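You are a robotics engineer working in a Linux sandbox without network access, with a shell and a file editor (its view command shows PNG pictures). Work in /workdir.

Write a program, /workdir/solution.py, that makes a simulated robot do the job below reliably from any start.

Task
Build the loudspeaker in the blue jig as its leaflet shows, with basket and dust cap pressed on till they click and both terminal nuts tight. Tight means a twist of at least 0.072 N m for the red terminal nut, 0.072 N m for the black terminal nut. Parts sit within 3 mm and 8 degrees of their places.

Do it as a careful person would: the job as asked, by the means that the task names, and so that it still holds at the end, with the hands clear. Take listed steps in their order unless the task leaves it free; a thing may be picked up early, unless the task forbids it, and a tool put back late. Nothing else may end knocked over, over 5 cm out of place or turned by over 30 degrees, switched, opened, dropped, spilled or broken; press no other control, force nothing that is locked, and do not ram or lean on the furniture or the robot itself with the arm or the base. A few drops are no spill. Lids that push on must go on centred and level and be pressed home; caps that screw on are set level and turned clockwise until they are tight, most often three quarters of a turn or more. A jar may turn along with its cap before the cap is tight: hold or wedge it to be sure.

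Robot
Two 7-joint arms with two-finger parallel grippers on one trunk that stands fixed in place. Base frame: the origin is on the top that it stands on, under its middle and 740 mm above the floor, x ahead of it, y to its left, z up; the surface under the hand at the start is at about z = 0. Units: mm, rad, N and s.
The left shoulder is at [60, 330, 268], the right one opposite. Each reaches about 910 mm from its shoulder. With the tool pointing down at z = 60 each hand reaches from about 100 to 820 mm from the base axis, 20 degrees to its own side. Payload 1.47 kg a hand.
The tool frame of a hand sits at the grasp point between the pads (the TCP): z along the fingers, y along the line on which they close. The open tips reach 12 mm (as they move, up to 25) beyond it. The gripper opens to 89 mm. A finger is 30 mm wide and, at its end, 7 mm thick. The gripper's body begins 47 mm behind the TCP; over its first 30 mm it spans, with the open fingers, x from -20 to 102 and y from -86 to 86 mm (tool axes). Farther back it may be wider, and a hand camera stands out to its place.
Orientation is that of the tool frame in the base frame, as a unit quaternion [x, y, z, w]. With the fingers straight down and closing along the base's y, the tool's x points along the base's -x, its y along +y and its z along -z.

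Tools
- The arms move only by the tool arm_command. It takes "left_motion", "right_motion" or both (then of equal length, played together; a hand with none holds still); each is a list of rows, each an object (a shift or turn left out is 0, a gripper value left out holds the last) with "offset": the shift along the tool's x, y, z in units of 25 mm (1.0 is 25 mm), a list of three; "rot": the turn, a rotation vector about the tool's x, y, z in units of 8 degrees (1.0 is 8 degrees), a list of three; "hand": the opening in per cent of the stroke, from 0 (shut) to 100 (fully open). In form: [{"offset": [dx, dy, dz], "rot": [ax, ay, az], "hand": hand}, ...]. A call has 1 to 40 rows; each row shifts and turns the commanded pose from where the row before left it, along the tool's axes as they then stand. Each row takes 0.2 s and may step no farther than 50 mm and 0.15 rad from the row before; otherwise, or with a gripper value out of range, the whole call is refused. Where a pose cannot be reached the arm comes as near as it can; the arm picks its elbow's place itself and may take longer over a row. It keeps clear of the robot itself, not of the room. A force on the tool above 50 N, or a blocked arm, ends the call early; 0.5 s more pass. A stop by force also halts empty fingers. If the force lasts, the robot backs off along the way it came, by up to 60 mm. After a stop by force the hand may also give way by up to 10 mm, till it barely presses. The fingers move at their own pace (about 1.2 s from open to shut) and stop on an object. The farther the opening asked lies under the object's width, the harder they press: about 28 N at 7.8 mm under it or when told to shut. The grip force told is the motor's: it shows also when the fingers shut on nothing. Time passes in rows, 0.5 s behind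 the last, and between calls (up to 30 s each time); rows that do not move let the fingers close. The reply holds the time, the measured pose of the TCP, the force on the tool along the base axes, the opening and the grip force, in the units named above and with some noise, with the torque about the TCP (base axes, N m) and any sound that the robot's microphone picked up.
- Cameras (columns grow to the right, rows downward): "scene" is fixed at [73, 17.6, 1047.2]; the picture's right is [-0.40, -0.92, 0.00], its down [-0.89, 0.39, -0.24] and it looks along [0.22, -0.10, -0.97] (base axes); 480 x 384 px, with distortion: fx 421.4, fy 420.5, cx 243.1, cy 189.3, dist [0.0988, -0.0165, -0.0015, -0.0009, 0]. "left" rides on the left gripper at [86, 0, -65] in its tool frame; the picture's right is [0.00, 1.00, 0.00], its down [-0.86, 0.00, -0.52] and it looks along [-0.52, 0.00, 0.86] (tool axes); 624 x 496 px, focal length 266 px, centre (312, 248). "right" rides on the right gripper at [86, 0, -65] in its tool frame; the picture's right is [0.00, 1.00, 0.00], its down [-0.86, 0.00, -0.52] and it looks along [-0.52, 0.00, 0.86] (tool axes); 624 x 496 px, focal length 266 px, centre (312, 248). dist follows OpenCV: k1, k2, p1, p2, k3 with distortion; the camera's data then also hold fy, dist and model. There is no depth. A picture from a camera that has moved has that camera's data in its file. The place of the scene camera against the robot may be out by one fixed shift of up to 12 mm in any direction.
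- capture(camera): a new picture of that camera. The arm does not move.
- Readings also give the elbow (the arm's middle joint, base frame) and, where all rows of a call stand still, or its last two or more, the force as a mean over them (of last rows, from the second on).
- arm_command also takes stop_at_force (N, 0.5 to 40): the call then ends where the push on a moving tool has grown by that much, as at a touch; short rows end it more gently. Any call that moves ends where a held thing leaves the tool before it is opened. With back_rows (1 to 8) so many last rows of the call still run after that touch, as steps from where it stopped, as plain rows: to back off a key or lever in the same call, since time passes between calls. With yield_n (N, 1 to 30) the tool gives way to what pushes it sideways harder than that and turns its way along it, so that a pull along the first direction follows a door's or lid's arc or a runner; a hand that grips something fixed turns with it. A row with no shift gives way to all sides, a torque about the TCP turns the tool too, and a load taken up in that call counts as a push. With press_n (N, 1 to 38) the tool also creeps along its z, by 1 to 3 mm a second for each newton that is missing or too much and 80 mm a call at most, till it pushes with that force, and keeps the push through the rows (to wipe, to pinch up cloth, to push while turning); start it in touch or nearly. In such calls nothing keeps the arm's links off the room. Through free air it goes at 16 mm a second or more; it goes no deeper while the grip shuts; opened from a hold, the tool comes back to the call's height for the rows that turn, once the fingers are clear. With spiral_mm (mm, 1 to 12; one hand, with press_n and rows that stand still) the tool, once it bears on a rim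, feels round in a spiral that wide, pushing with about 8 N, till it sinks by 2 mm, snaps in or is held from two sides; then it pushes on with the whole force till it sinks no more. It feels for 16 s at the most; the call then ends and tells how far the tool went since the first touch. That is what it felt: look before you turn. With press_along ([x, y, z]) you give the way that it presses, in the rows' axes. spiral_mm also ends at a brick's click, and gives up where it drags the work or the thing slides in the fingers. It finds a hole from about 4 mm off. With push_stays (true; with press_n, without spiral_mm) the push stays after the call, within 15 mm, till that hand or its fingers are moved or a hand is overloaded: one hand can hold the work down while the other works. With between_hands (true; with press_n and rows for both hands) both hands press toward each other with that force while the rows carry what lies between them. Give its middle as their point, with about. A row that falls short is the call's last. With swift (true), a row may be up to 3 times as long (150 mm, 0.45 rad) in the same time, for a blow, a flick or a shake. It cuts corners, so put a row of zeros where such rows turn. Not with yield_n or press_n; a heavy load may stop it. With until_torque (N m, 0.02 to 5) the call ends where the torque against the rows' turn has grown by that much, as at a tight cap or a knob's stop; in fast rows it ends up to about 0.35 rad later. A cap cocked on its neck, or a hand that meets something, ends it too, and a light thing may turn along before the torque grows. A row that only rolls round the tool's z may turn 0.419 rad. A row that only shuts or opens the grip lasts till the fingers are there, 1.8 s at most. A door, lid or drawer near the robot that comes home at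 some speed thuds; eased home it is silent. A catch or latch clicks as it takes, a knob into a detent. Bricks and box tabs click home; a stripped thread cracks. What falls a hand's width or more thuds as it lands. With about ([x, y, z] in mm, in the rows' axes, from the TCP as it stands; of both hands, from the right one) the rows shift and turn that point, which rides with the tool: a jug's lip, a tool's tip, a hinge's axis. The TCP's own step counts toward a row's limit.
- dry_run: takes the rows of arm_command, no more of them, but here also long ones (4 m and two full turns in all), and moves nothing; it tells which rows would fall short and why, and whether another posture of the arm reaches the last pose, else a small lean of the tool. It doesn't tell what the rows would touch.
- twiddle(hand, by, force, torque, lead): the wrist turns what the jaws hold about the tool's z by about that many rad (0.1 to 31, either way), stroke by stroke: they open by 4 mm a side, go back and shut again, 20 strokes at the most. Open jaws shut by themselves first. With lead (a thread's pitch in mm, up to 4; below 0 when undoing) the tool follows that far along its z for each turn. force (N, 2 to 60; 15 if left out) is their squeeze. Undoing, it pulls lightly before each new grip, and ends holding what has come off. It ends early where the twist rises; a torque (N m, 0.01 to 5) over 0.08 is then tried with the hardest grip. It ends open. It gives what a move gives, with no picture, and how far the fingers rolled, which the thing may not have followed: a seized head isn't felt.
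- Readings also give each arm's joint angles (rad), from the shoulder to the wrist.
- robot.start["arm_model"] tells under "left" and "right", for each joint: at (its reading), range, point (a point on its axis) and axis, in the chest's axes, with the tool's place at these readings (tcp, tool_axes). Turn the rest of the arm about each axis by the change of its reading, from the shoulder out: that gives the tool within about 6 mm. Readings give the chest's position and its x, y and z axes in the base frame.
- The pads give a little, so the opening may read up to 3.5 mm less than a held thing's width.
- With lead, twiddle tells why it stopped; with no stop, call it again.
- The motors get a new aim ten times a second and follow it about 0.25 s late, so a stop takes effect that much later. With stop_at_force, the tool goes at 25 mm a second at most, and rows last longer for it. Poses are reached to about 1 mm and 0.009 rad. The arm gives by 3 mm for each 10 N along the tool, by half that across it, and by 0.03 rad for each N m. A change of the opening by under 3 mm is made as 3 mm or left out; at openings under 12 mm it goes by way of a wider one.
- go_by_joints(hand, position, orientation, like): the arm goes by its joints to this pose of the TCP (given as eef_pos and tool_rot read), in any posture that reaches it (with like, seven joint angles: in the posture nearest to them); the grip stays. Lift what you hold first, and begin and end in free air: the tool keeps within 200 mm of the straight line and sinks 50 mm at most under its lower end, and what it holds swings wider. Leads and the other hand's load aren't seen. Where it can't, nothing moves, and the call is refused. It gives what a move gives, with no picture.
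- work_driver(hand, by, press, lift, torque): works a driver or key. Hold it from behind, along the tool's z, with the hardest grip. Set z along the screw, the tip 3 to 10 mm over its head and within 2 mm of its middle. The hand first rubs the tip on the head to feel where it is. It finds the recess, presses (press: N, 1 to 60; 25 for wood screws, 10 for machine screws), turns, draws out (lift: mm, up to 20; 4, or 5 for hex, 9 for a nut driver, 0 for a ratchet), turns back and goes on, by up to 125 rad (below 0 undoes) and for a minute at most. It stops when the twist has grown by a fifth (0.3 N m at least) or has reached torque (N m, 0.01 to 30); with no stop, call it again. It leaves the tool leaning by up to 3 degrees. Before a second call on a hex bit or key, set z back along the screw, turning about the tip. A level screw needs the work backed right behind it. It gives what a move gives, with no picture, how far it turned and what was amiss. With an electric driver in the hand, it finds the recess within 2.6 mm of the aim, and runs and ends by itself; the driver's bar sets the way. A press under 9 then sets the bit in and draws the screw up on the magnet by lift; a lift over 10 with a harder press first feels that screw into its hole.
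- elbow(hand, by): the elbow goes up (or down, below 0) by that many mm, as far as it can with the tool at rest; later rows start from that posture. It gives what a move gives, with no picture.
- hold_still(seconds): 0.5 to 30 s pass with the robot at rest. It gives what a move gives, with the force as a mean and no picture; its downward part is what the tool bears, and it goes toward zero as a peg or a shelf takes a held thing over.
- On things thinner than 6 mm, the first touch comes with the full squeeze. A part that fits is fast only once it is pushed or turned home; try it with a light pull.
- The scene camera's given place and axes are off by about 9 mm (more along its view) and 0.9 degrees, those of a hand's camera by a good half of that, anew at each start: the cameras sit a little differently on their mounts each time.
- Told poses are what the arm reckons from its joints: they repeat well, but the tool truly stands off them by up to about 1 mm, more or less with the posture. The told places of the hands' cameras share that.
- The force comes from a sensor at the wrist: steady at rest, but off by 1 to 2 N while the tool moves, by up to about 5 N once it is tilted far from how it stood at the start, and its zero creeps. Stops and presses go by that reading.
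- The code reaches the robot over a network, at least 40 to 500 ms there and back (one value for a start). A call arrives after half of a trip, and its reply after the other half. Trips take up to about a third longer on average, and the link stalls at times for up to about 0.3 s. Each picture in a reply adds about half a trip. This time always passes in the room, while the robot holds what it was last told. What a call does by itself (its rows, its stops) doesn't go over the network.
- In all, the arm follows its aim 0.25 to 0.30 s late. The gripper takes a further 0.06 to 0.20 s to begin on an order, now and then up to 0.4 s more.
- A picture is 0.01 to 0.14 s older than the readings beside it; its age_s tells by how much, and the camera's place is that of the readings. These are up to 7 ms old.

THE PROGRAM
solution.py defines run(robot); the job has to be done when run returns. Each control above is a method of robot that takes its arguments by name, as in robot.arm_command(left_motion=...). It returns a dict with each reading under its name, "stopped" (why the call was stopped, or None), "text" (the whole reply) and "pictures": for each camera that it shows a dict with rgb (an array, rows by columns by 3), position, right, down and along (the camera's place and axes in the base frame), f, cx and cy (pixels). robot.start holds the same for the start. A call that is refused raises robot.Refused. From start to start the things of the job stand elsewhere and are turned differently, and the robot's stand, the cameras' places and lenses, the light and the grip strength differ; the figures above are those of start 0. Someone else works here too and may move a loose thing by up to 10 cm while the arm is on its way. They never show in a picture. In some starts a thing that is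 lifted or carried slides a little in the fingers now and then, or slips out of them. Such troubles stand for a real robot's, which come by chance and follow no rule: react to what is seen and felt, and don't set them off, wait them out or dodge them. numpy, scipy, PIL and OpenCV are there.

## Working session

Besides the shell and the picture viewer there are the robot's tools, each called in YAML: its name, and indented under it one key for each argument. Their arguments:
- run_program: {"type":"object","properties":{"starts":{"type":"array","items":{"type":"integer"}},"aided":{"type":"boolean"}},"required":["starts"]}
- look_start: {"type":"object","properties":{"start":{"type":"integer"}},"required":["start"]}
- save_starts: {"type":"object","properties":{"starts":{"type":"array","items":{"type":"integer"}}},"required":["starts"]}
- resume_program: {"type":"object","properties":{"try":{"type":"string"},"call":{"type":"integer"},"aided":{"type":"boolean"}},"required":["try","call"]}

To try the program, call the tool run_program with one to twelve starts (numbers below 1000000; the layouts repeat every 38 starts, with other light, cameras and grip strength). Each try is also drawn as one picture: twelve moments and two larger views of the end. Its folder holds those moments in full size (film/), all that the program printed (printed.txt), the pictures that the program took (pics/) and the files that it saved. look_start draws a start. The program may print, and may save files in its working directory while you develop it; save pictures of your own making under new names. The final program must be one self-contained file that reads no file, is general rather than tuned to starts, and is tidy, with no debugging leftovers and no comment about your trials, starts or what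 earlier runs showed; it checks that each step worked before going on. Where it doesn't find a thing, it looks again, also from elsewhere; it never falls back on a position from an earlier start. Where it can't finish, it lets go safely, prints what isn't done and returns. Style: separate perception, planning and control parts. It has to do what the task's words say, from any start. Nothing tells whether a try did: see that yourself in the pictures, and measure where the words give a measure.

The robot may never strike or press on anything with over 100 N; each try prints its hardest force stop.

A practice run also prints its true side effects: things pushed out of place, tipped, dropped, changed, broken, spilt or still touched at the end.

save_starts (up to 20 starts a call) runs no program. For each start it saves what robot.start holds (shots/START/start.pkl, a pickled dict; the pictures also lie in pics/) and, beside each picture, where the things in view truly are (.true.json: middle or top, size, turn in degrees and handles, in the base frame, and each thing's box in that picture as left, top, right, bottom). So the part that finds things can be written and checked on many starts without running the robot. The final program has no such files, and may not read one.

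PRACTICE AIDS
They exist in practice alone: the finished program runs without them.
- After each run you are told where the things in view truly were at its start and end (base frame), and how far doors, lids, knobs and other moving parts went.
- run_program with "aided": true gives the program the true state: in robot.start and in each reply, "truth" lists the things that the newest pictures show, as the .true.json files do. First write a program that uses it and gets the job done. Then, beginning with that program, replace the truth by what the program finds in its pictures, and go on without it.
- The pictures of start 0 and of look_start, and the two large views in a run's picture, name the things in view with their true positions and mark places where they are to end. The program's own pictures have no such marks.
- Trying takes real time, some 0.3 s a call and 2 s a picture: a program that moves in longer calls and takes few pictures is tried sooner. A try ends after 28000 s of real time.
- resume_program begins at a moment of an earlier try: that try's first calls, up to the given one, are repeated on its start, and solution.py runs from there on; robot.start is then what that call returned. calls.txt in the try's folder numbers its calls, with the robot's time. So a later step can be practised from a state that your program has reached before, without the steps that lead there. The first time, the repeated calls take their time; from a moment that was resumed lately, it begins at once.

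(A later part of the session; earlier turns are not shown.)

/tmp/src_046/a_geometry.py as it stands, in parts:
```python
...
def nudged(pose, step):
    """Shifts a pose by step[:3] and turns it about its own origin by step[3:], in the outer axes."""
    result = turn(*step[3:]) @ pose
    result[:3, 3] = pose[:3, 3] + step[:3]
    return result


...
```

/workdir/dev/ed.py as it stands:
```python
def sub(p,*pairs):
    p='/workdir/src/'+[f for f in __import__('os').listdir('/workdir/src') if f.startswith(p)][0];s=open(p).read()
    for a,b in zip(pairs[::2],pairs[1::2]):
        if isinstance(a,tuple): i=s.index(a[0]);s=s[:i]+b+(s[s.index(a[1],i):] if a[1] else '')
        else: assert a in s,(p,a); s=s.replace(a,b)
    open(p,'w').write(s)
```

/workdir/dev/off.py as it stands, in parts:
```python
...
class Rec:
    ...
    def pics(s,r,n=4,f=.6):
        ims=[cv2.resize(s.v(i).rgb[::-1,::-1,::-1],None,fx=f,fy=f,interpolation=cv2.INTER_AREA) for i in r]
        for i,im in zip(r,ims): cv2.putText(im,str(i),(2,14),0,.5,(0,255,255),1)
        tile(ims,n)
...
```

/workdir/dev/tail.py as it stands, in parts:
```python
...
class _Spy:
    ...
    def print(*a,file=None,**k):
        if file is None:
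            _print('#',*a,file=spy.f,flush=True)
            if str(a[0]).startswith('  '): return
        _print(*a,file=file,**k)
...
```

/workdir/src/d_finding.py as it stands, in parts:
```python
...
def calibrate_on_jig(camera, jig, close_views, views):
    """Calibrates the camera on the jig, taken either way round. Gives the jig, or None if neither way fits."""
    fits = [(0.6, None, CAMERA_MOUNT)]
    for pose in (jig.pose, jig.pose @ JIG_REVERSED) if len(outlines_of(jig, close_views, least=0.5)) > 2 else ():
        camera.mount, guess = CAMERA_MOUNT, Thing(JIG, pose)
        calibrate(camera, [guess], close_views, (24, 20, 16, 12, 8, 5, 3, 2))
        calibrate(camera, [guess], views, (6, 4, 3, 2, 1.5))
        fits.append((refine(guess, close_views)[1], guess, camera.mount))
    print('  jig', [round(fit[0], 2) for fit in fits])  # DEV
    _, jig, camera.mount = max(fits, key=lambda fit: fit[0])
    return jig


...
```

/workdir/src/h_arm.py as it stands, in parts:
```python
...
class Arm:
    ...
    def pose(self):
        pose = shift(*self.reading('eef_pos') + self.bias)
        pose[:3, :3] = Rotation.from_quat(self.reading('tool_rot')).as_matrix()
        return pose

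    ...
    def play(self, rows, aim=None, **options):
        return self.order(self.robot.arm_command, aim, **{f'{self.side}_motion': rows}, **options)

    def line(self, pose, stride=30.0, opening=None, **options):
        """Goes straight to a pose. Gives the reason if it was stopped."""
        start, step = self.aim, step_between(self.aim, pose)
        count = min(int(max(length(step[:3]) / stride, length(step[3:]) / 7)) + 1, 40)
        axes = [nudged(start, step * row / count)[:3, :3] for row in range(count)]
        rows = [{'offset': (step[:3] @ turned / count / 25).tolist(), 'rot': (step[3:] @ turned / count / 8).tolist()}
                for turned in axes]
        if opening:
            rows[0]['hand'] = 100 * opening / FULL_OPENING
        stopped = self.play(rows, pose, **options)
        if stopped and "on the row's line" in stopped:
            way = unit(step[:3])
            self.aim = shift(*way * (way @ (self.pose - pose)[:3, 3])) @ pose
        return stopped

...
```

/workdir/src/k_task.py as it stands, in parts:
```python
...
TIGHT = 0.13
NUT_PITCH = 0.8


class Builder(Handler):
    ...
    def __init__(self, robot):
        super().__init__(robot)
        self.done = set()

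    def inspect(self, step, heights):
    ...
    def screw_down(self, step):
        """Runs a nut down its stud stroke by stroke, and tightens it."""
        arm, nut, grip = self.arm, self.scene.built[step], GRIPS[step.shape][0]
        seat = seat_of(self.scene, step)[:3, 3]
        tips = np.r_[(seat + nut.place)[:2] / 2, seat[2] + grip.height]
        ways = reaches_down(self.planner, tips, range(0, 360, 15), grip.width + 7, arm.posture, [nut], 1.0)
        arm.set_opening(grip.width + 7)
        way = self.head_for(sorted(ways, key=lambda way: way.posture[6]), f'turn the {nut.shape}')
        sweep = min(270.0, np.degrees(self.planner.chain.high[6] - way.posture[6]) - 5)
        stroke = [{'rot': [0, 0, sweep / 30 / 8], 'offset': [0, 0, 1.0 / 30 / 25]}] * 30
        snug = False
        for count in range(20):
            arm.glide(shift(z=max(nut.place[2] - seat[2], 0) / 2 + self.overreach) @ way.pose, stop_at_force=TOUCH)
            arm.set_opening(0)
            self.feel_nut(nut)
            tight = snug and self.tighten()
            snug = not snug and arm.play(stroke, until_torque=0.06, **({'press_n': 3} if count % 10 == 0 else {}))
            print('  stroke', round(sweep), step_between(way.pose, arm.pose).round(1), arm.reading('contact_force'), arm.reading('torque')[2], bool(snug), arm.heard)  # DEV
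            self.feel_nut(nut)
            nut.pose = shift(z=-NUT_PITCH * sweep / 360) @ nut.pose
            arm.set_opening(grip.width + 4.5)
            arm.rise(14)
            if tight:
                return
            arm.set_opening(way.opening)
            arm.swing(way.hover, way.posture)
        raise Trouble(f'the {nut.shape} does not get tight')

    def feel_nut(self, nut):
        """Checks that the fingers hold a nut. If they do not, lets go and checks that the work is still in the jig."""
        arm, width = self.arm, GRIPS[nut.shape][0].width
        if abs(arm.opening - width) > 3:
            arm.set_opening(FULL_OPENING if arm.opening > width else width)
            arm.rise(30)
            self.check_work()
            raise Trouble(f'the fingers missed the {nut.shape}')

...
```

```bash
cd /workdir && cp -r src /tmp/src_049 && cat dev/ed.py && cat > /tmp/p.py <<'E'
exec(open('/workdir/dev/ed.py').read())
sub('k_',
"NUT_PITCH = 0.8\n","NUT_PITCH, NUT_TURNS = 0.8, 6\n",
"        self.done = set()\n","        self.done, self.turns = set(), Counter()\n",
"""        stroke = [{'rot': [0, 0, sweep / 30 / 8], 'offset': [0, 0, 1.0 / 30 / 25]}] * 30
        snug = False
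        for count in range(20):""","""        snug = False
        for _ in range(20):""",
"snug = not snug and arm.play(stroke, until_torque=0.06, **({'press_n': 3} if count % 10 == 0 else {}))",
"snug = not snug and self.stroke(nut, sweep)",
"    def feel_nut(self, nut):",
'''    def stroke(self, nut, sweep):
        """Turns the held nut under a light push, slowly near the ends of its thread. Tells if it has become snug."""
        angles = []
        while sum(angles) < sweep - 4:
            brisk = 0.1 < self.turns[nut] + sum(angles) / 360 < NUT_TURNS - 0.3
            angles.append(min(22.5 if brisk else 9.0, sweep - sum(angles)))
        self.turns[nut] += sweep / 360
        return bool(self.arm.play([{'rot': [0, 0, angle / 8]} for angle in angles], until_torque=0.06, press_n=3))

    def feel_nut(self, nut):''')
sub('h_',
'''        """Goes straight to a pose. Gives the reason if it was stopped."""
''','''        """Goes straight to a pose. Gives the reason if it was stopped.

        The arm takes a row's shift in tenths of a millimetre, so what is left over goes into the next row.
        """
''',
("        axes = [nudged(start","        if opening:"),
"""        axes = np.array([nudged(start, step * row / count)[:3, :3] for row in range(count)])
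        offsets = np.diff(np.cumsum(step[:3] @ axes, 0).round(1), axis=0, prepend=0)
        rows = [{'offset': (offset / 25).tolist(), 'rot': (angles / count / 8).tolist()}
                for offset, angles in zip(offsets, step[3:] @ axes)]
""")
E
python /tmp/p.py; sed -n '/def line/,/def glide/p' src/h_arm.py; ./pr 049_start135; cat dev/off.py | head -70
```

```text
def sub(p,*pairs):
    p='/workdir/src/'+[f for f in __import__('os').listdir('/workdir/src') if f.startswith(p)][0];s=open(p).read()
    for a,b in zip(pairs[::2],pairs[1::2]):
        if isinstance(a,tuple): i=s.index(a[0]);s=s[:i]+b+(s[s.index(a[1],i):] if a[1] else '')
        else: assert a in s,(p,a); s=s.replace(a,b)
    open(p,'w').write(s)
    def line(self, pose, stride=30.0, opening=None, **options):
        """Goes straight to a pose. Gives the reason if it was stopped.

        The arm takes a row's shift in tenths of a millimetre, so what is left over goes into the next row.
        """
        start, step = self.aim, step_between(self.aim, pose)
        count = min(int(max(length(step[:3]) / stride, length(step[3:]) / 7)) + 1, 40)
        axes = np.array([nudged(start, step * row / count)[:3, :3] for row in range(count)])
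        offsets = np.diff(np.cumsum(step[:3] @ axes, 0).round(1), axis=0, prepend=0)
        rows = [{'offset': (offset / 25).tolist(), 'rot': (angles / count / 8).tolist()}
                for offset, angles in zip(offsets, step[3:] @ axes)]
        if opening:
            rows[0]['hand'] = 100 * opening / FULL_OPENING
        stopped = self.play(rows, pose, **options)
        if stopped and "on the row's line" in stopped:
            way = unit(step[:3])
            self.aim = shift(*way * (way @ (self.pose - pose)[:3, 3])) @ pose
        return stopped

    def glide(self, pose, stride=30.0, **options):
jig [0.6, np.float64(0.58), np.float64(0.37)]
jig [0.6, np.float64(0.59), np.float64(0.32)]
jig [0.6, np.float64(0.58), np.float64(0.37)]
jig [0.6, np.float64(0.59), np.float64(0.37)]
Giving up: the jig was not found.
Not done: pole plate, copper ring, ring magnet, top plate, basket, black collar, red collar, red nut, black nut, spider, cone, dust cap, gasket segment, gasket segment, g
import glob,pickle,json,time,sys,os
exec(''.join(open(f).read() for f in sorted(glob.glob('/workdir/src/*.py'))))
np.set_printoptions(precision=2,suppress=True,linewidth=170)
def draw(view,thing,others=(),size=300,pad=10,label=''):
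    o=Outline.of(thing,view,others);uv=view.project(carry(thing.pose,o.points));al=view.project(thing.skin())
    lo=np.clip(al.min(0)-pad,0,[600,470]).astype(int);hi=np.clip(al.max(0)+pad,lo+16,[624,496]).astype(int)
    z=min(size/(hi-lo));im=cv2.resize(view.rgb[lo[1]:hi[1],lo[0]:hi[0],::-1],None,fx=z,fy=z,interpolation=cv2.INTER_CUBIC)
    im=(255*(im/255.)**.75).astype(np.uint8)
    for q,w in zip(uv,o.weights): cv2.circle(im,tuple(((q-lo+.5)*z).astype(int)),1 if w==1 and size>250 else 0,(0,255,0) if w==1 else (255,0,255),-1)
    im=im[::-1,::-1].copy();cv2.putText(im,label,(2,12),0,.42,(0,255,255),1);return im
def tile(ims,n,name='/workdir/v/a.jpg'):
    h=max(i.shape[0] for i in ims);w=max(i.shape[1] for i in ims)
    o=np.zeros((h*((len(ims)+n-1)//n),w*n,3),np.uint8)
    for k,i in enumerate(ims): o[k//n*h:k//n*h+i.shape[0],k%n*w:k%n*w+i.shape[1]]=i
    cv2.imwrite(name,o,[1,90])
NAMES={'pole plate':POLE_PLATE,'copper ring':COPPER_RING,'ring magnet':MAGNET,'top plate':TOP_PLATE,'speaker basket':BASKET,'red terminal collar':COLLARS['red'],'black terminal collar':COLLARS['black'],'red terminal nut':NUTS['red'],'black terminal nut':NUTS['black'],'yellow spider':SPIDER,'speaker cone':CONE,'dust cap':DUST_CAP,'gasket segment':GASKET,'cone stand':CONE_STAND,'loudspeaker leaflet':LEAFLET}
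def true_thing(t):
    sh=NAMES.get(t['name'])
    if sh is None: return None
    x,y,z=t['centre'];P=flat(x,y,t['foot_top_z'][0] if not t['tilt'] else 0,t['yaw']+90)
    P=P@shift({BASKET:13,GASKET:6,LEAFLET:-96.5}.get(sh,0));th=Thing(sh,P);th.tilt=t['tilt'];return th
def truth_of(k):
    T={}
    for c in ('scene','right','left'):
        for t in json.load(open(f'/workdir/shots/{k%38}/pics/000_{c}.true.json'))['things']: T[(t['name'],tuple(t['centre']))]=t
    return list(T.values())
def load(d):
    S=pickle.load(open(d+'/shots.pkl','rb'));cam=Camera(S[0]);V=[View(s,cam,s['w'],None) for s in S];T={}
    for s,v in zip(S,V):
        v.tag=s['tag']
        for t in s.get('truth') or []: T[(t['name'],tuple(t['centre']))]=t
    for t in truth_of(int(d.split('start')[-1])): T[(t['name'],tuple(t['centre']))]=t
    return V,cam,list(T.values())
DS=sorted(glob.glob('/workdir/runs/011_*'))+['/workdir/runs/010_start3','/workdir/runs/010_start25']
def loadc(d):
    V,cam,T=load(d);sc=Scene();cam.mount,jp=pickle.load(open('/workdir/dev/cal.pkl','rb'))[d];sc.jig=Thing(JIG,jp);sc.wall=jp[1,3]-360
    th=[x for x in map(true_thing,T) if x];return V,cam,th,sc
SH={s.name:s for s in STOCK+[JIG,LEAFLET]}
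class Rec:
    def __init__(s,d):
        s.d=d=sorted(glob.glob(f'/workdir/runs/{d}'))[-1];s.__dict__.update(pickle.load(open(d+'/rec.pkl','rb')));s.last=s.states[max(s.states)]
        s.cam=Camera(s.shots[0]);s.cam.mount=s.last['mount'];s.cam.table_hue=s.last['hue'];s.c={};s.k=int(d.split('start')[-1].split('_')[0])
    def v(s,i):
        if i not in s.c: p=s.shots[i];s.c[i]=View(dict(p,rgb=cv2.imdecode(p['rgb'],1)),s.cam,p['w'],None);s.c[i].index=i
        return s.c[i]
    def V(s,r): return [s.v(i) for i in r]
    def scene(s,n=None):
        st=s.states[n] if n is not None else s.last;T=lambda t:t and Thing(SH[t[0]],t[1]);c=Scene()
        c.wall,c.jig,c.leaflet,c.loose,c.built=st['wall'],T(st['jig']),T(st['leaflet']),[T(t) for t in st['loose']],{k:T(t) for k,t in zip(STEPS,st['built']) if t};return c
    def planner(s,n=None): return Planner(Chain(pickle.load(open(f'/workdir/shots/{s.k%38}/start.pkl','rb')),'right'),s.scene(n))
    def show(s,sel=lambda tag,name:True,n=6,size=300,pad=14):
        tile([draw(s.v(i),Thing(SH[name],pose),[Thing(SH[a],b) for a,b in o],size,pad,f'{i} {tag} {name}') for tag,name,pose,vs,m,o in s.notes if sel(tag,name) for i in vs],n)
    def pics(s,r,n=4,f=.6):
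        ims=[cv2.resize(s.v(i).rgb[::-1,::-1,::-1],None,fx=f,fy=f,interpolation=cv2.INTER_AREA) for i in r]
        for i,im in zip(r,ims): cv2.putText(im,str(i),(2,14),0,.5,(0,255,255),1)
        tile(ims,n)
def layout(k):
    T=truth_of(k);th=[x for x in map(true_thing,T) if x];sc=Scene()
    L=[t for t in T if t['name']=='loudspeaker leaflet']
    if not L: return None,None
    x,y,_=L[0]['centre'];sc.jig=Thing(JIG,flat(x-254,y));sc.wall=y-360
    sc.leaflet=[t for t in th if t.shape is LEAFLET][0];sc.loose=[t for t in th if t.shape is not LEAFLET]
    return sc,Planner(Chain(pickle.load(open(f'/workdir/shots/{k%38}/start.pkl','rb')),'right'),sc)
def NOTE(*a): pass
JIGS=pickle.load(open('/workdir/dev/jigs.pkl','rb'))
def layout(k):
    T=truth_of(k);th=[x for x in map(true_thing,T) if x];sc=Scene();x,y=np.ravel(JIGS[k])[:2]
    sc.jig=Thing(JIG,flat(x,y));sc.wall=y-360
    L=[t for t in th if t.shape is LEAFLET];sc.leaflet=L[0] if L else Thing(LEAFLET,shift(x+157,y));sc.loose=[t for t in th if t.shape is not LEAFLET]
    return sc,Planner(Chain(pickle.load(open(f'/workdir/shots/{k%38}/start.pkl','rb')),'right'),sc)
```

```bash
cd /workdir && sed -i 's/self.turns\[nut\]/self.turns[nut.shape]/g' src/k_task.py && grep -H '^#  *jig \[' runs/0[234]*/log.txt | sed -E 's/np.float64//g; s/runs.//; s/.log.txt:#  *jig//; s/_start/_/; s/[()]//g; s/0.6, //' | tr '\n' ' '; cat > /tmp/a.py <<'E'
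exec(open('/workdir/dev/off.py').read())
r=Rec('049_start135');print(len(r.shots));r.pics(range(12),4,.5)
E
python /tmp/a.py
```

```text
025_39 [0.88, 0.61] 025_42 [0.85, 0.58] 025_44 [0.89, 0.62] 025_50 [0.87, 0.59] 025_51 [0.86, 0.56] 025_57 [0.88, 0.62] 028_39 [0.88, 0.6] 028_42 [0.85, 0.57] 028_51 [0.87, 0.56] 028_77 [0.88, 0.59] 028_78 [0.84, 0.58] 028_79 [0.87, 0.62] 028_80 [0.86, 0.56] 028_81 [0.79, 0.52] 031_83 [0.82, 0.59] 031_84 [0.82, 0.56] 031_85 [0.85, 0.59] 031_86 [0.87, 0.6] 031_87 [0.86, 0.58] 031_90 [0.68, 0.45] 031_91 [0.84, 0.59] 031_92 [0.85, 0.61] 034_100 [0.84, 0.57] 034_101 [0.75, 0.54] 034_83 [0.84, 0.23] 034_92 [0.85, 0.59] 034_93 [0.87, 0.58] 034_94 [0.85, 0.59] 034_96 [0.73, 0.4] 034_97 [0.61, 0.37] 034_98 [0.87, 0.59] 034_99 [0.76, 0.51] 037_57 [0.87, 0.6] 038_100 [0.84, 0.6] 038_102 [0.79, 0.56] 038_103 [0.89, 0.59] 038_104 [0.83, 0.54] 038_105 [0.86, 0.61] 038_106 [0.87, 0.6] 038_107 [0.87, 0.58] 038_83 [0.82, 0.59] 038_92 [0.85, 0.6] 038_98 [0.86, 0.59] 042_100 [0.84, 0.56] 042_104 [0.82, 0.57] 042_107 [0.85, 0.57] 042_108 [0.85, 0.59] 042_109 [0.77, 0.51] 042_110 [0.84, 0.61] 042_111 [0.86, 0.35] 042_112 [0.86, 0.61] 042_113 [0.84, 0.55] 042_92 [0.87, 0.6] 042_98 [0.86, 0.6] 046_114 [0.88, 0.59] 046_115 [0.85, 0.59] 046_116 [0.86, 0.31] 046_117 [0.87, 0.62] 046_118 [0.83, 0.58] 046_119 [0.8, 0.52] 046_120 [0.86, 0.58] 046_121 [0.85, 0.56] 046_122 [0.83, 0.58] 046_123 [0.85, 0.56] 046_124 [0.87, 0.6] 046_125 [0.88, 0.59] 049_126 [0.85, 0.57] 049_127 [0.86, 0.56] 049_128 [0.69, 0.47] 049_129 [0.89, 0.61] 049_130 [0.83, 0.61] 049_131 [0.86, 0.58] 049_132 [0.87, 0.62] 049_133 [0.62, 0.87] 049_134 [0.75, 0.51] 049_135 [0.58, 0.37] 049_135 [0.59, 0.32] 049_135 [0.58, 0.37] 049_135 [0.59, 0.37] 049_162 [0.86, 0.59] 31
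```

View /workdir/v/a.jpg

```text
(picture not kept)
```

```bash
cd /workdir && sed -i 's/fits = \[(0.6, None, CAMERA_MOUNT)\]/fits = [(0.45, None, CAMERA_MOUNT)]/' src/d_finding.py && ./pr 049_start134 150 | awk '/--- black collar/{p=1} p' | head -60; cat src/j_handling.py
```

```text
--- black collar 470.6 272
locate black collar [-0.4 0.1 -0.3] [158.4 -379.3 -0.4] 0.96
down black collar lean 25 15 0.0 False [-0.3 -0.1 0.5 -0.1 0 0.1]
Trouble: the fingers do not hold the black collar.
found black collar [97 -407 0] 0 1.0
--- black collar 514.2 293
locate black collar [0.4 0.5 -0.1] [97.8 -406.8 -0.1] 0.99
Drawing the black collar into the open.
Trouble: the hand fell short.
found black collar [97 -407 0] 0 1.0
--- black collar 594.0 331
locate black collar [-0.1 -0.1 -0.2] [97.1 -407.3 -0.2] 1.0
Trouble: there is no way to take the black collar.
built basket [-0.5 -0.6 -0.1 0 -0.3 0] 0.77 True
--- black collar 638.0 345
locate black collar [0.1 0.3 -0.2] [97.2 -407 -0.5] 1.0
Drawing the black collar into the open.
Trouble: the hand fell short.
found black collar [97 -407 0.] 0 1.0
--- black collar 698.9 373
locate black collar [-0.1 0 -0.3] [97.3 -407.1 -0.3] 1.0
Trouble: there is no way to take the black collar.
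built basket [-0.2 -0.6 0 -0.1 -0.3 0.1] 0.77 True
--- black collar 741.5 387
locate black collar [0.1 0.2 0] [97.4 -406.9 -0.3] 1.0
Drawing the black collar into the open.
Trouble: the hand fell short.
found black collar [98 -407 0.] 0 1.0
--- black collar 804.1 415
locate black collar [-0.5 0 -0.2] [97.1 -406.9 -0.2] 1.0
Trouble: there is no way to take the black collar.
built basket [-0.5 -0.6 0 0 -0.2 0] 0.76 True
--- black collar 847.9 429
locate black collar [0.4 0.1 0.2] [97.6 -406.8 -0.1] 1.0
Drawing the black collar into the open.
drag [125 0.] [[0.0, 1.0, -0.0], [-0.9, 0.0, -0.5]] [2.6 -0.4 -0.1 0 0.3 0.2] [0.7 -0.6 3.6]
drag [125.8 0.3 -0.6 0.1 0.1 0.1] [0.8 -0.6 -0.2] None
found black collar [97 -408 0] 0 1.0
locate black collar [-0.5 0 -0.2] [96.9 -407.8 -0.2] 1.0
Trouble: there is no way to take the black collar.
built basket [-0.3 -0.7 -0.1 -0.1 -0.3 0] 0.77 True
--- black collar 962.5 472
locate black collar [0.4 0.3 -0.2] [97.2 -407.5 -0.4] 0.99
Drawing the black collar into the open.
drag [125 0.] [[0.0, 1.0, -0.0], [-0.9, 0.0, -0.5]] [2.7 0.3 0.1 0 0.1 0.2] [1.2 -0.4 3.8]
drag [125.5 0.2 -0.9 0 -0.2 0.2] [0.8 -0.6 -0.5] None
found black collar [102 -408 0] 0 1.0
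locate black collar [-0.1 0.1 -0.2] [101.6 -407.9 -0.2] 1.0
Trouble: there is no way to take the black collar.
built basket [-0.2 -0.5 -0.1 0 -0.3 0] 0.77 True
--- black collar 1078.8 519
locate black collar [0.1 0.2 0] [101.7 -407.7 -0.2] 1.0
Drawing the black collar into the open.
drag [125 0.] [[0.0, 1.0, -0.0], [-0.9, 0.0, -0.5]] [0.2 0.2 0.4 0 0.2 0] [1 -0.3 3.7]
drag [123.2 0.9 -0.7 0 0.1 0] [0.6 -0.5 -0.5] None
found black collar [119 -408 0] 0 0.98
locate black collar [0.4 0.7 -0.2] [119.7 -407.6 -0.2] 1.0
Drawing the black collar into the open.
drag [125 0.] [[-0.3, 0.9, -0.0], [-0.8, -0.3, -0.5]] [0.2 -0.6 0 0.1 0.1 -0.2] [0.9 -0.6 3.6]
drag [122.8 0.8 -1.1 0.2 -0.1 -0.2] [0.9 -0.6 -0.4] None
# ======================================================================================
# Control: handling loose parts
# ======================================================================================


class Handler(Observer):
    """Picks parts up and sets them down.

    `overreach` is how much farther the fingertips reach than modelled, and `failed` are the grasps that went wrong.
    """

    def __init__(self, robot):
        super().__init__(robot)
        self.overreach, self.failed = 0.0, []

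    def feel_table(self):
        """Touches the table, to learn how far the fingertips reach as the camera reckons it."""
        arm, spots = self.arm, free_spots(self.scene, MAGNET, self.scene.jig.place)
        ways = (way for spot in spots for way in reaches_down(self.planner, spot, range(0, 360, 30), 20, arm.posture))
        arm.set_opening(20)
        way = self.head_for(ways, 'touch the table')
        arm.glide(shift(z=7) @ way.pose, stop_at_force=TOUCH)
        if not arm.line(shift(z=-7) @ way.pose, 1.0, stop_at_force=4):
            raise Trouble('the table was not felt')
        self.overreach = arm.pose[2, 3] - way.pose[2, 3]
        arm.glide(way.hover)

    def search(self, shape):
        """Gives a loose part, after looking again from elsewhere while one like it is missing."""
        scene = self.scene
        for look_again in (self.look_all_over, self.look_under_cone, self.look_round_jig, self.look_all_over):
            if shape in scene.missing():
                look_again(shape)
        known = [thing for thing in scene.loose if thing.shape is shape]
        if not known:
            raise Trouble(f'the {shape} was not found')
        return max(known, key=lambda thing: thing.place[2] > 20)

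    def look_all_over(self, shape):
        area = self.scene.area(self.scene.jig.place, 1000)
        self.survey(area, 8)
        self.take_stock(area, shape)

    def look_under_cone(self, shape):
        for cone in [thing for thing in self.scene.loose if thing.shape is CONE]:
            area = self.scene.area(cone.middle, 120)
            self.clear_away([cone], [Thing(CONE, cone.pose)])
            self.survey(area, 3)
            self.take_stock(area, shape)

    def look_round_jig(self, shape):
        jig = self.scene.jig
        self.look_from(low_viewpoints(self.planner, self.camera, jig, self.arm.hand))
        self.take_stock(self.scene.area(jig.place, 160), shape)

    def clear_away(self, things, waiting):
        """Moves some things away from others, which wait for their turn."""
        for thing in things:
            print(f'Moving the {thing.shape} out of the way.')
            self.take(thing, waiting=waiting)
            self.set_aside([other.middle for other in waiting])

    def open_ways(self, ways):
        """Yields the ways that are unlike those that have failed, and that the arm has a route to."""
        cut_off = []
        for way in ways:
            if (all(length(step_between(way.pose, pose)) > 22 for pose in self.failed)
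                    and all(length((way.posture - posture) * JOINT_COSTS) > 0.7 for posture in cut_off)):
                if self.planner.route(self.arm.posture, way.posture, Hand(way.opening, self.scene.load)):
                    yield way
                else:
                    cut_off.append(way.posture)

    def head_for(self, ways, purpose):
        """Goes to the start of the first of some ways that the arm gets to. Gives that way."""
        for way in itertools.islice(self.open_ways(ways), 6):
            try:
                self.arm.travel(way.hover, way.posture)
                return way
            except NoWay:
                self.failed.append(way.pose)
        self.failed = []
        raise Trouble(f'there is no way to {purpose}')

    def free(self, thing, waiting):
        """Makes a thing fit to be taken, by moving its neighbours or by drawing it into the open. Gives the thing."""
        planner, scene, start = self.planner, self.scene, self.arm.posture
        for attempt in range(6):
            movable = [other for other in scene.loose if other.shape in GRIPS and other not in (thing, *waiting)]
            in_the_way = [other for other in scene.overhanging(thing, thing.highest) if other in movable]
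            if not in_the_way:
                grasp = next(self.open_ways(grasps(planner, thing, start)), None)
                will_do = grasp and (grasp.easy or attempt > 3)
                drag = None if will_do else next(self.open_ways(drags(planner, thing, start)), None)
                if drag:
                    thing = self.drag(thing, drag)
                    continue
                if grasp:
                    return thing
                in_the_way = (blockers(planner, self.open_ways(grasps(planner, thing, start, movable)), movable)
                              or blockers(planner, drags(planner, thing, start, movable), movable))
            if not in_the_way:
                break
            self.clear_away(in_the_way, [*waiting, thing])
        self.failed = []
        scene.loose.sort(key=lambda other: other is thing)
        views = self.look_at(thing)
        self.locate(thing, views + self.look_at(thing, [view.eye for view in views]))
        raise Trouble(f'there is no way to take the {thing.shape}')

    def approach(self, thing, way):
        """Goes to the start of a way to a thing and measures the thing. Gives the pose that the way now leads to."""
        arm, hold = self.arm, inverse(way.pose) @ thing.pose
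        arm.set_opening(way.opening)
        views = self.look_at(thing, [carry(way.hover, self.camera.mount[:3, 3])])
        self.failed.append(way.pose)
        arm.travel(way.hover, way.posture)
        self.failed.pop()
        self.locate(thing, views + [self.look()])
        return thing.pose @ inverse(hold) @ shift(z=-self.overreach)

    def drag(self, thing, way):
        """Draws a thing over the table with the fingertips. Gives it as it is found afterwards."""
        arm, pull = self.arm, shift(*(way.path[-1] - way.hover)[:3, 3])
        pose = self.approach(thing, way)
        if length(step_between(way.pose, pose)[3:]) > 4:
            return thing
        print(f'Drawing the {thing.shape} into the open.')
        self.failed.append(way.pose)
        self.lose(thing)
        arm.glide(shift(z=6) @ pose, stop_at_force=TOUCH)
        if arm.line(shift(z=-3) @ pose, 0.5, stop_at_force=3):
            arm.line(shift(z=-1) @ arm.aim)
        print('  drag', pull[:2, 3].round(), pose[:3, 1:3].T.round(1).tolist(), step_between(pose, arm.pose).round(1), arm.reading('contact_force'))  # DEV
        arm.line(pull @ arm.aim, 4, stop_at_force=12)
        print('  drag', step_between(pose, arm.pose).round(1), arm.reading('contact_force'), arm.reply['stopped'])  # DEV
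        arm.line(shift(z=5) @ arm.aim)
        arm.glide(shift(*(way.hover - way.pose)[:3, 3]) @ arm.aim, 15)
        self.find_lost()
        self.search(thing.shape)
        alike = [other for other in self.scene.loose if other.shape is thing.shape]
        return min(alike, key=lambda other: apart(other.pose, pull @ thing.pose))

    def choose_grasp(self, thing, suits):
        """The best grasp of a thing, if possible one that suits; and whether it does."""
        options = self.open_ways(grasps(self.planner, thing, self.arm.posture))
        best = next(options)
        for grasp in itertools.takewhile(lambda grasp: suits and not grasp.lean, itertools.chain([best], options)):
            if grasp.square and suits(Load(thing.shape, inverse(grasp.pose) @ thing.pose, grasp.width)):
                return grasp, True
        return best, False

    def take(self, thing, suits=None, waiting=()):
        """Picks up a loose thing, if it can in a way that suits. Tells whether it does."""
        arm, scene = self.arm, self.scene
        for _ in range(3):
            thing = self.free(thing, waiting)
            grasp, suited = self.choose_grasp(thing, suits)
            pose = self.approach(thing, grasp)
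            if length(step_between(grasp.pose, pose)[3:]) < 4:
                break
        else:
            raise Trouble(f'it is not clear how the {thing.shape} lies')
        self.failed.append(pose)
        self.lose(thing)
        suited = self.reach_in(pose) and suited
        arm.set_opening(0)
        scene.load = Load(thing.shape, inverse(arm.pose) @ thing.pose, grasp.width)
        scene.load.pose[1, 3] = carry(inverse(pose), thing.place)[1]
        print('  down', thing.shape, 'lean', grasp.lean, grasp.width, arm.opening, suited, step_between(pose, arm.pose).round(1))  # DEV
        self.feel_load()
        self.measure_grip()
        self.failed.pop()
        arm.glide(hover_over(shift(*(grasp.hover - grasp.pose)[:3, 3]) @ pose, arm.hand, UP, 0), 15)
        self.feel_load()
        return suited

    def reach_in(self, pose):
        """Brings the fingers round a thing. Tells if they got all the way; a thing that lies askew stops them early."""
        arm = self.arm
        try:
            arm.glide(pose, stop_at_force=TOUCH)
            return True
        except Trouble:
            if length((arm.pose - pose)[:3, 3]) > 3.5:
                raise
            arm.line(arm.aim @ shift(z=-1))
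            return False

    def holds(self):
        return self.scene.load and abs(self.arm.opening + 1 - self.scene.load.width) < 4.5

    def feel_load(self):
        if not self.holds():
            raise Trouble(f'the fingers do not hold the {self.scene.load.shape}')

    def measure_grip(self):
        """Measures how the closing fingers have moved the part, while it still lies where it did."""
        load, view = self.scene.load, self.arm.look()
        held = Thing(load.shape, view.tool @ load.pose)
        fitted, support = refine(held, [view], self.scene.around(held), 4, 0.05)
        print('  grip', step_between(load.pose, inverse(view.tool) @ fitted.pose).round(1), round(support, 2))  # DEV
        NOTE('grip', held, [view], self.scene.around(held))  # DEV
        if support > 0.7 and (load.shape is GASKET or length(fitted.skin() - held.skin()).max() > 1.4):
            load.pose = inverse(view.tool) @ fitted.pose

    def load_has_slid(self, limit=1.1):
        """Checks how the held part sits in the fingers."""
        load, view = self.scene.load, self.arm.look()
        self.feel_load()
        fitted, slide = sliding(Thing(load.shape, view.tool @ load.pose), view)
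        print('  load', self.arm.opening, step_between(load.pose, inverse(view.tool) @ fitted.pose).round(1), round(slide, 1))  # DEV
        NOTE('load', Thing(load.shape, view.tool @ load.pose), [view])  # DEV
        if slide > limit:
            load.pose = inverse(view.tool) @ fitted.pose
        return slide > limit

    def release(self, way):
        """Lets go of the load and lifts the hand."""
        self.arm.set_opening(way.opening)
        self.views, self.lost, self.scene.load = [], None, None
        self.arm.rise(way.hover[2, 3] - self.arm.aim[2, 3])

    def set_aside(self, shunned=()):
        """Sets the held part down where it is easy to take, away from some places."""
        arm, scene, load = self.arm, self.scene, self.scene.load
        spots = list(itertools.islice(free_spots(scene, load.shape, arm.pose[:3, 3], shunned), 10))
        way = self.head_for(settings_down(self.planner, load, spots, arm.posture), f'put the {load.shape} down')
        doubt = 5.0 if self.load_has_slid() else 1.5
        thing = Thing(load.shape, way.pose @ load.pose)
        if not arm.line(shift(z=doubt + 3.5) @ way.pose, stop_at_force=TOUCH):
            arm.line(shift(z=-doubt) @ way.pose, 1.0, stop_at_force=3)
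        print('  aside', way.pose[:3, 3].round(), round(tilt_of(thing.pose)), step_between(way.pose, arm.pose).round(1))  # DEV
        self.feel_load()
        self.release(way)
        if tilt_of(thing.pose) > 1:
            self.lose(thing)
            self.find_lost()
        else:
            scene.loose.insert(0, Thing(load.shape, levelled(thing, 0)))
```

```bash
cd /workdir && sed -n '1,82p;105,330p' src/g_grasps.py
```

```text
# ======================================================================================
# Planning: the steps of the leaflet, grasps and places
# ======================================================================================

ALL_ROUND = [turn(z=yaw) for yaw in range(0, 360, 15)]
EITHER_WAY = [turn(z=90), turn(z=-90)]
PITCHES = (-62, 42)
ROOM_MARGIN, TIGHT_MARGIN = 4.0, -0.5


@dataclass
class Grip:
    """How a part is held: across its width, along the y of one of some spots.

    The fingertips stand at a height on it; if they have to, as high as `highest` or as low as `lowest`.
    A makeshift grip only serves to get the part out of a tight place.
    """
    width: float
    height: float
    highest: float
    lowest: float = 1.0
    spots: list = field(default_factory=lambda: ALL_ROUND)
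    offset: float = 0.0
    makeshift: bool = False

    def holds(self, thing, lean, offsets):
        """Yields tool poses that lean against a thing's faces, and how far within the pads' edges it then lies."""
        ground = thing.lowest + 1
        for spot in self.spots:
            quarter = min((0, 90, 180, -90), key=lambda pitch: (thing.pose @ spot @ tool_pose(UP, 0, pitch))[2, 2])
            quarter = quarter if tilt_of(thing.pose @ spot) > 55 else 0
            level = min(self.highest, thing.shape.height / 2) if quarter else self.highest
            for pitch, offset in itertools.product({lean, -lean}, offsets):
                pad = spot @ tool_pose(level * UP, 0, quarter + pitch) @ shift(offset if pitch < 0 else -offset)
                corners = carry(pad, grid((-15, 15), (-self.width / 2 - 10, self.width / 2 + 10), [0]))
                down = -(thing.pose @ pad)[2, 2]
                depths = [(carry(thing.pose, corners)[:, 2].min() - ground) / max(down, 0.1), 7]
                if not quarter:
                    depths.append((corners[:, 2].min() - (self.lowest if lean else self.height)) / -pad[2, 2])
                if min(depths) > -0.01 and down > 0.5:
                    yield thing.pose @ pad @ shift(z=min(depths) - tip_reach(self.width)), min(*depths, 15 - abs(offset))


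GASKET_ENDS = [along_arc(32 * side) @ shift(-0.2, 8.2 * side) for side in (1, -1)]
GASKET_SPOTS = [spot @ way for spot in (shift(-1.1), *GASKET_ENDS) for way in EITHER_WAY]
GASKET_SHOULDERS = [along_arc(27.7 * side) @ shift(-0.65, 3 * side) @ way for side in (1, -1) for way in EITHER_WAY]
GASKET_SPANS = [shift(-9.5), flat(-9.5, 0, 0, 180)]
COIL_SPOTS = [spot @ shift(z=24) @ turn(x=180) for spot in ALL_ROUND]
RIM_SPOTS = [turn(z=side) @ shift(54.8) @ way for side in (90, -90, 0) for way in EITHER_WAY]

GRIPS = {
    POLE_PLATE: [Grip(18, 10, 16, 9.5)],
    COPPER_RING: [Grip(26, 1, 3.4)],
    MAGNET: [Grip(58, 2.5, 8.5)],
    TOP_PLATE: [Grip(54, 2.8, 4.6)],
    BASKET: [Grip(18.5, 30, 35, 30, RIM_SPOTS)],
    **{shape: [Grip(15, 1.5, 5.7, offset=5)] for shape in COLLARS.values()},
    **{shape: [Grip(20.5, 6.5, 9.4)] for shape in NUTS.values()},
    SPIDER: [Grip(28, 3, 5.5, 3)],
    CONE: [Grip(22, 37, 40, 36), Grip(22, 12, 16, 3, COIL_SPOTS, makeshift=True)],
    DUST_CAP: [Grip(30, 2, 4)],
    GASKET: [Grip(10.5, 3.7, 6.4, spots=GASKET_SPOTS), Grip(10.5, 3.7, 6.4, spots=GASKET_SHOULDERS),
             Grip(77.8, 2, 6.4, spots=GASKET_SPANS, makeshift=True)],
}

# For the parts that click: the opening at which the fingertips bear on them, and the height at which they do.
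PRESS_SPOTS = {BASKET: (33.0, 12.0), DUST_CAP: (0.0, 14.0)}


@dataclass(eq=False)
class Step:
    """A part goes to a seat in the frame of its base.

    Above the seat by `mouth`, it meets what guides it; above it by `proud`, it is let go or has to be driven home.
    """
    shape: Shape
    base: Shape
    seat: np.ndarray
    mouth: float
    proud: float = 0.0

    @property
BASKET_STEP = next(step for step in STEPS if step.shape is BASKET)


def seat_of(scene, step):
    base = next(thing for thing in scene.things() if thing.shape is step.base)
    yaw = heading(base.place - carry(scene.jig.pose, (-77, 0, 0))) if base.shape.round else yaw_of(base.pose)
    if step.shape is GASKET:
        yaw += wrap(yaw_of(scene.jig.pose) - yaw) / 2
    return flat(*base.place, yaw) @ step.seat


def open_seats(scene, shape):
    """The poses in which a part would rest if it fell into its place now. A gasket segment may also lie askew there."""
    steps = itertools.takewhile(lambda step: step.shape is shape, [step for step in STEPS if step not in scene.built])
    seats = [shift(z=step.rest) @ seat_of(scene, step) for step in steps]
    askew = grid((0, 8, 16, 25), range(-36, 37, 12)) if shape is GASKET and seats else []
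    return seats + [seats[0] @ flat(-inward, 0, 3, twist) for inward, twist in askew]


def sits(thing, seat):
    """Whether a thing is on a seat. The basket may take the parts under it along, as far as their play allows."""
    play = 3.8 if thing.shape is BASKET else 2.3
    twist = 0 if thing.shape.round else abs(wrap(yaw_of(thing.pose) - yaw_of(seat)))
    return (apart(shift(*thing.middle), seat) < play and twist < 4 and tilt_of(thing.pose) < 7
            and -2.5 < thing.place[2] - seat[2, 3] < 1.5 and thing.highest - thing.shape.height - seat[2, 3] < 2.4)


@dataclass
class Approach:
    """A path that leads straight in, from a pose in free air to the pose where the fingers do their work."""
    path: tuple
    posture: np.ndarray
    opening: float
    merit: float
    width: float = 0.0
    lean: float = 0.0
    square: bool = False
    easy: bool = False

    @property
    def hover(self):
        return self.path[0]

    @property
    def pose(self):
        return self.path[1]


def hover_over(pose, hand, along, least):
    """The pose from which the hand comes straight in along some line, clear of whatever lies on the table."""
    return shift(*along * max(least, (SAFE_HEIGHT - hand.lowest(pose)) / max(along[2], 0.8))) @ pose


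def along_path(path):
    """Poses of the tool on its way in; and, if the path goes on, along it and on the way out."""
    ends = [(path[1], path[0]), (path[-2], path[-1])][:len(path) - 1]
    shares = 0, 0.12, 0.25, 0.4, 0.55, 0.7, 0.85
    return [shift(*share * (hover - pose)[:3, 3]) @ pose for pose, hover in ends for share in shares] + list(path[2:])


def approaches(planner, paths, openings, start, ignored=(), least=2.0, merits=itertools.repeat(0), tight=False):
    """Those of some paths that are clear at one of some openings, the best first.

    The hand keeps at least `least` from the things on the table, and a margin from the room unless the place is tight.
    """
    found, hands = [], [Hand(opening) for opening in openings]
    for path, postures, reached, merit in zip(paths, *planner.postures(paths, tight), merits) if paths else ():
        for hand in hands if reached else ():
            room = planner.room_clearance(postures, hand).min() - (TIGHT_MARGIN if tight else ROOM_MARGIN)
            gap = min(room, planner.thing_clearance(along_path(path), hand, ignored) - least) if room > 0 else room
            if gap > 0:
                merit += (4 * np.log(min(gap, 18) + 1) + hand.opening / 2 - 4 * planner.chain.cramped(postures).any()
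                          - length((postures[0] - start) * JOINT_COSTS))
                found.append(Approach(path, postures[0], hand.opening, merit))
                break
    return sorted(found, key=lambda approach: -approach.merit)


def pitch_for(hold):
    """The pitch of the hand at which a part that sits so in the fingers is upright."""
    return heading(-hold[[2, 0], 2])


def grasps(planner, thing, start, ignored=()):
    """Yields the ways to take a thing: square to it, then leaning more and more, and last those with little room.

    A thing that lies upside down on the table is taken with a strong lean, so that the hand can turn it over.
    """
    grips, tilt, on_table = GRIPS[thing.shape], tilt_of(thing.pose), thing.lowest < 4
    tiers = [(0, [grips[0].offset]), (0, (9, -9)), *((lean, (12, 8, 2, -5)) for lean in (8, 16, 25, 34, 42, 50))]
    tiers = [(*tier, False) for tier in (tiers[::-1] if tilt > 130 and on_table else tiers)]
    tiers += [(lean, (14, 11, 6, 0, -6, -11), True) for lean in (12, 20, 29, 38, 46, 56)]
    for (lean, offsets, tight), grip in itertools.product(tiers, grips):
        hand, paths, merits = Hand(grip.width), [], []
        for pose, within in [hold for hold in grip.holds(thing, lean, offsets) if not hand.cuts(hold[0], thing)]:
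            hold = inverse(pose) @ thing.pose
            paths.append((hover_over(pose, hand, -pose[:3, 2], 40), pose))
            merits.append(2 * min(within, 4) - max(hold[0, 3], -3 * hold[0, 3]) / 6
                          - abs(pitch_for(hold) - np.clip(pitch_for(hold), *PITCHES)) / 3)
        openings = min(grip.width + 13, FULL_OPENING), grip.width + (5 if tight else 7)
        for grasp in approaches(planner, paths, openings, start, [thing, *ignored], 2.0 * on_table, merits, tight):
            grasp.width, grasp.lean, grasp.square = grip.width, lean, not (grip.makeshift or lean or tilt > 55)
            grasp.easy = not grip.makeshift and lean < 30 and not tight and abs(grasp.posture[0]) < 1.9
            if Hand(grasp.opening).cuts(grasp.pose, thing):
                grasp.opening = openings[-1]
            yield grasp


def blockers(planner, ways, movable):
    """The fewest of some movable things that have to go before one of some ways is clear."""
    def in_the_way(way):
        tools, hand, things = along_path(way.path), Hand(way.opening), planner.scene.things()
        return [other for other in movable if planner.thing_clearance(tools, hand, set(things) - {other}) < 2.5]

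    return min(map(in_the_way, itertools.islice(ways, 12)), key=len, default=[])


def pulls(scene, thing):
    """Shifts that take a thing out of a tight place, the best first."""
    skin = thing.skin()[::9]
    taken = cKDTree(np.vstack([other.skin() for other in scene.things() if other is not thing]))

    def freedom(pull):
        swept = skin + np.linspace(pull / 5, pull, 9)[:, None]
        gaps = [block.distance(skin + pull + height * UP).min() for block in scene.furniture() for height in (0, 70)]
        gaps += [RIGHT_COLUMN.distance(skin + pull).mean() - 80, length(thing.place + pull - scene.jig.place) - 40,
                 2 * ((skin + pull)[:, 0].min() - scene.TABLE_BACK) - 80]
        barred = min(block.distance(swept).min() for block in [*scene.furniture(), RIGHT_FOOT]) < -2
        return min(*gaps, 70) - length(pull) / 8 - 35 * (taken.query(swept)[0].min() < 4) - 200 * barred

    shifts = [reach * toward(side) for reach, side in [(0, 0.0), *grid((30, 55, 85, 125), range(0, 360, 20))]]
    return list(itertools.takewhile(np.any, sorted(shifts, key=freedom, reverse=True)))


def on_edge(side, lean, spin):
    """A pose of the shut hand that leans to some side, with the lowest edge of its fingertips on the origin."""
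    pose = turn(z=side) @ turn(y=lean) @ tool_pose((0, 0, 0), spin)
    tips = carry(pose, grid((-15, 15), (-7, 7), [tip_reach(0)]))
    return shift(*-tips[np.argsort(tips[:, 2])[:2]].mean(0)) @ pose


def perches(thing):
    """Yields poses that put the ends of the pads on top of a thing, each with how well it will lead it."""
    top = thing.skin()[thing.skin()[:, 2] > thing.highest - 0.6]
    along = [(thing.pose @ along_arc(angle))[:3, 3] for angle in (0, 18, -18, 32, -32)]
    for side, lean, spin in grid(range(0, 360, 10), range(12, 63, 10), (0, 180)):
        across = [thing.middle + reach * toward(side) for reach in (-3, 3)]
        for rank, spot in enumerate(along if thing.shape is GASKET else across):
            point = top[length((top - spot)[:, :2]).argmin()]
            yield shift(*point) @ on_edge(side, lean, spin), -rank - abs(lean - 35) / 8


def hooks(thing, pull):
    """Yields poses that put the fingertips just behind a thing, each with how well it will lead it."""
    skin, fingers, ahead = thing.skin()[::3], finger_boxes(0)[:4], unit(pull)
    middle = np.r_[skin.mean(0)[:2], max(thing.highest - 3.5, thing.lowest + 4.5)]
    skews, side = ((0, 15, -15, 180), 12) if thing.shape.round else (range(-90, 91, 30), 25)
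    backs = np.arange(0, thing.shape.radius + 20)[:, None] * ahead
    for lean, skew, spin, aside in grid((20, 34, 47), skews, range(0, 360, 90), (0, side, -side)):
        pose = shift(*middle + aside * np.cross(UP, ahead)) @ on_edge(heading(pull) + skew, lean, spin)
        gaps = np.min([box.distance(carry(inverse(pose), skin + backs[:, None])) for box in fingers], 0)
        if gaps.min() < 0 < gaps[-1].min() - 2:
            clear = np.flatnonzero(gaps.min(1) < 2)[-1] + 1
            glancing = thing.shape.round * abs(wrap(heading(middle - skin[gaps[clear].argmin()]) - heading(pull)))
            yield shift(*-backs[clear]) @ pose, -abs(skew) / 20 - abs(aside) / 8 - lean / 8 - glancing / 3


def drags(planner, thing, start, ignored=()):
    """Yields the ways to draw a low thing out of a tight place: with the fingertips on its top, or else behind it."""
    def ways(contacts, *shifts):
        ends = [(hover_over(pose, hand, -pose[:3, 2], 40), pose) for pose, _ in contacts]
        paths = [(hover, pose, *(shift(*part) @ pose for part in shifts), *(shift(*last) @ hover for last in shifts[-1:]))
                 for hover, pose in ends]
        return approaches(planner, paths, [0], start, [thing, *ignored], 1.0, [merit for _, merit in contacts], True)

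    hand, shifts = Hand(0), [] if thing.shape in TALL else pulls(planner.scene, thing)
    on_top = [(way.pose, way.merit) for way in ways(list(perches(thing)) if shifts else [])[:60]]
    for behind, pull in itertools.product((False, True), shifts):
        yield from ways(list(hooks(thing, pull)) if behind else on_top, *np.linspace(pull / 4, pull, 4))


def placings(planner, load, seats, start, least=0.3):
    """The ways to bring a held part to one of some seats."""
    hand, poses = Hand(load.width, load), [seat @ inverse(load.pose) for seat in seats]
    paths = [(hover_over(pose, hand, UP, 35), pose) for pose in poses]
    return approaches(planner, paths, (load.width + 7, load.width + 4), start, least=least)


def settings_down(planner, load, spots, start):
    """Yields the ways to set a held part down on one of some spots, as nearly upright as the hand can turn it."""
    needed, stances = pitch_for(load.pose), [np.eye(4)]
    for pitch in np.sign(needed) * np.arange(min(abs(needed) - 5, 62), 25, -10):
        tool = tool_pose((0, 0, 0), 0, pitch)
        tool[:3, 3] = np.r_[-carry(tool, load.middle)[:2], 0.5 - Hand(load.width, load).lowest(tool)]
        stances.append(tool @ load.pose)
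    for stance, spot in itertools.product(stances[int(abs(needed) > 62):], spots):
        yield from placings(planner, load, [shift(*spot) @ spin @ stance for spin in ALL_ROUND], start, 4)


def reaches_down(planner, tips, yaws, opening, start, ignored=(), least=2.0):
    """The ways to bring the empty hand's fingertips straight down to a point, at one of some yaws."""
    hand, poses = Hand(opening), [tool_pose(tips + tip_reach(opening) * UP, yaw) for yaw in yaws]
    paths = [(hover_over(pose, hand, UP, 20), pose) for pose in poses]
    return approaches(planner, paths, [opening], start, ignored, least)


def free_spots(scene, shape, near, shunned=()):
    """Places on the table where a part may lie within easy reach and away from some others, the best first."""
    low, high = scene.area()
    spots = grid(np.arange(low[0] + 80, high[0], 12), np.arange(low[1] + 90, high[1] - 40 - shape.radius, 12), [3])
    reach = length(spots[:, :2] - RIGHT_COLUMN.at)
    spots = spots[(reach > 265) & (reach < 620)]
    taken = cKDTree(np.vstack([thing.skin()[::5, :2] for thing in scene.things()]))
    gaps = [taken.query(spots[:, :2])[0], length(spots - scene.jig.place) - 85]
    gaps += [block.distance(spots) - 25 for block in scene.furniture()]
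    shunned = [*shunned, *(thing.middle for thing in scene.loose if thing.shape in TALL)]
    gaps += [length((spots - place)[:, :2]) - 90 for place in shunned]
    gaps = np.min(gaps, 0) - shape.radius
    merits = np.minimum(gaps, 40 if shape in TALL else 25) - length(spots - near) / 40
    chosen = []
    for spot in spots[np.argsort(-merits)][gaps[np.argsort(-merits)] > 3]:
        if all(length(spot - other) > 40 for other in chosen):
            chosen.append(spot)
            yield spot * [1, 1, 0]
```

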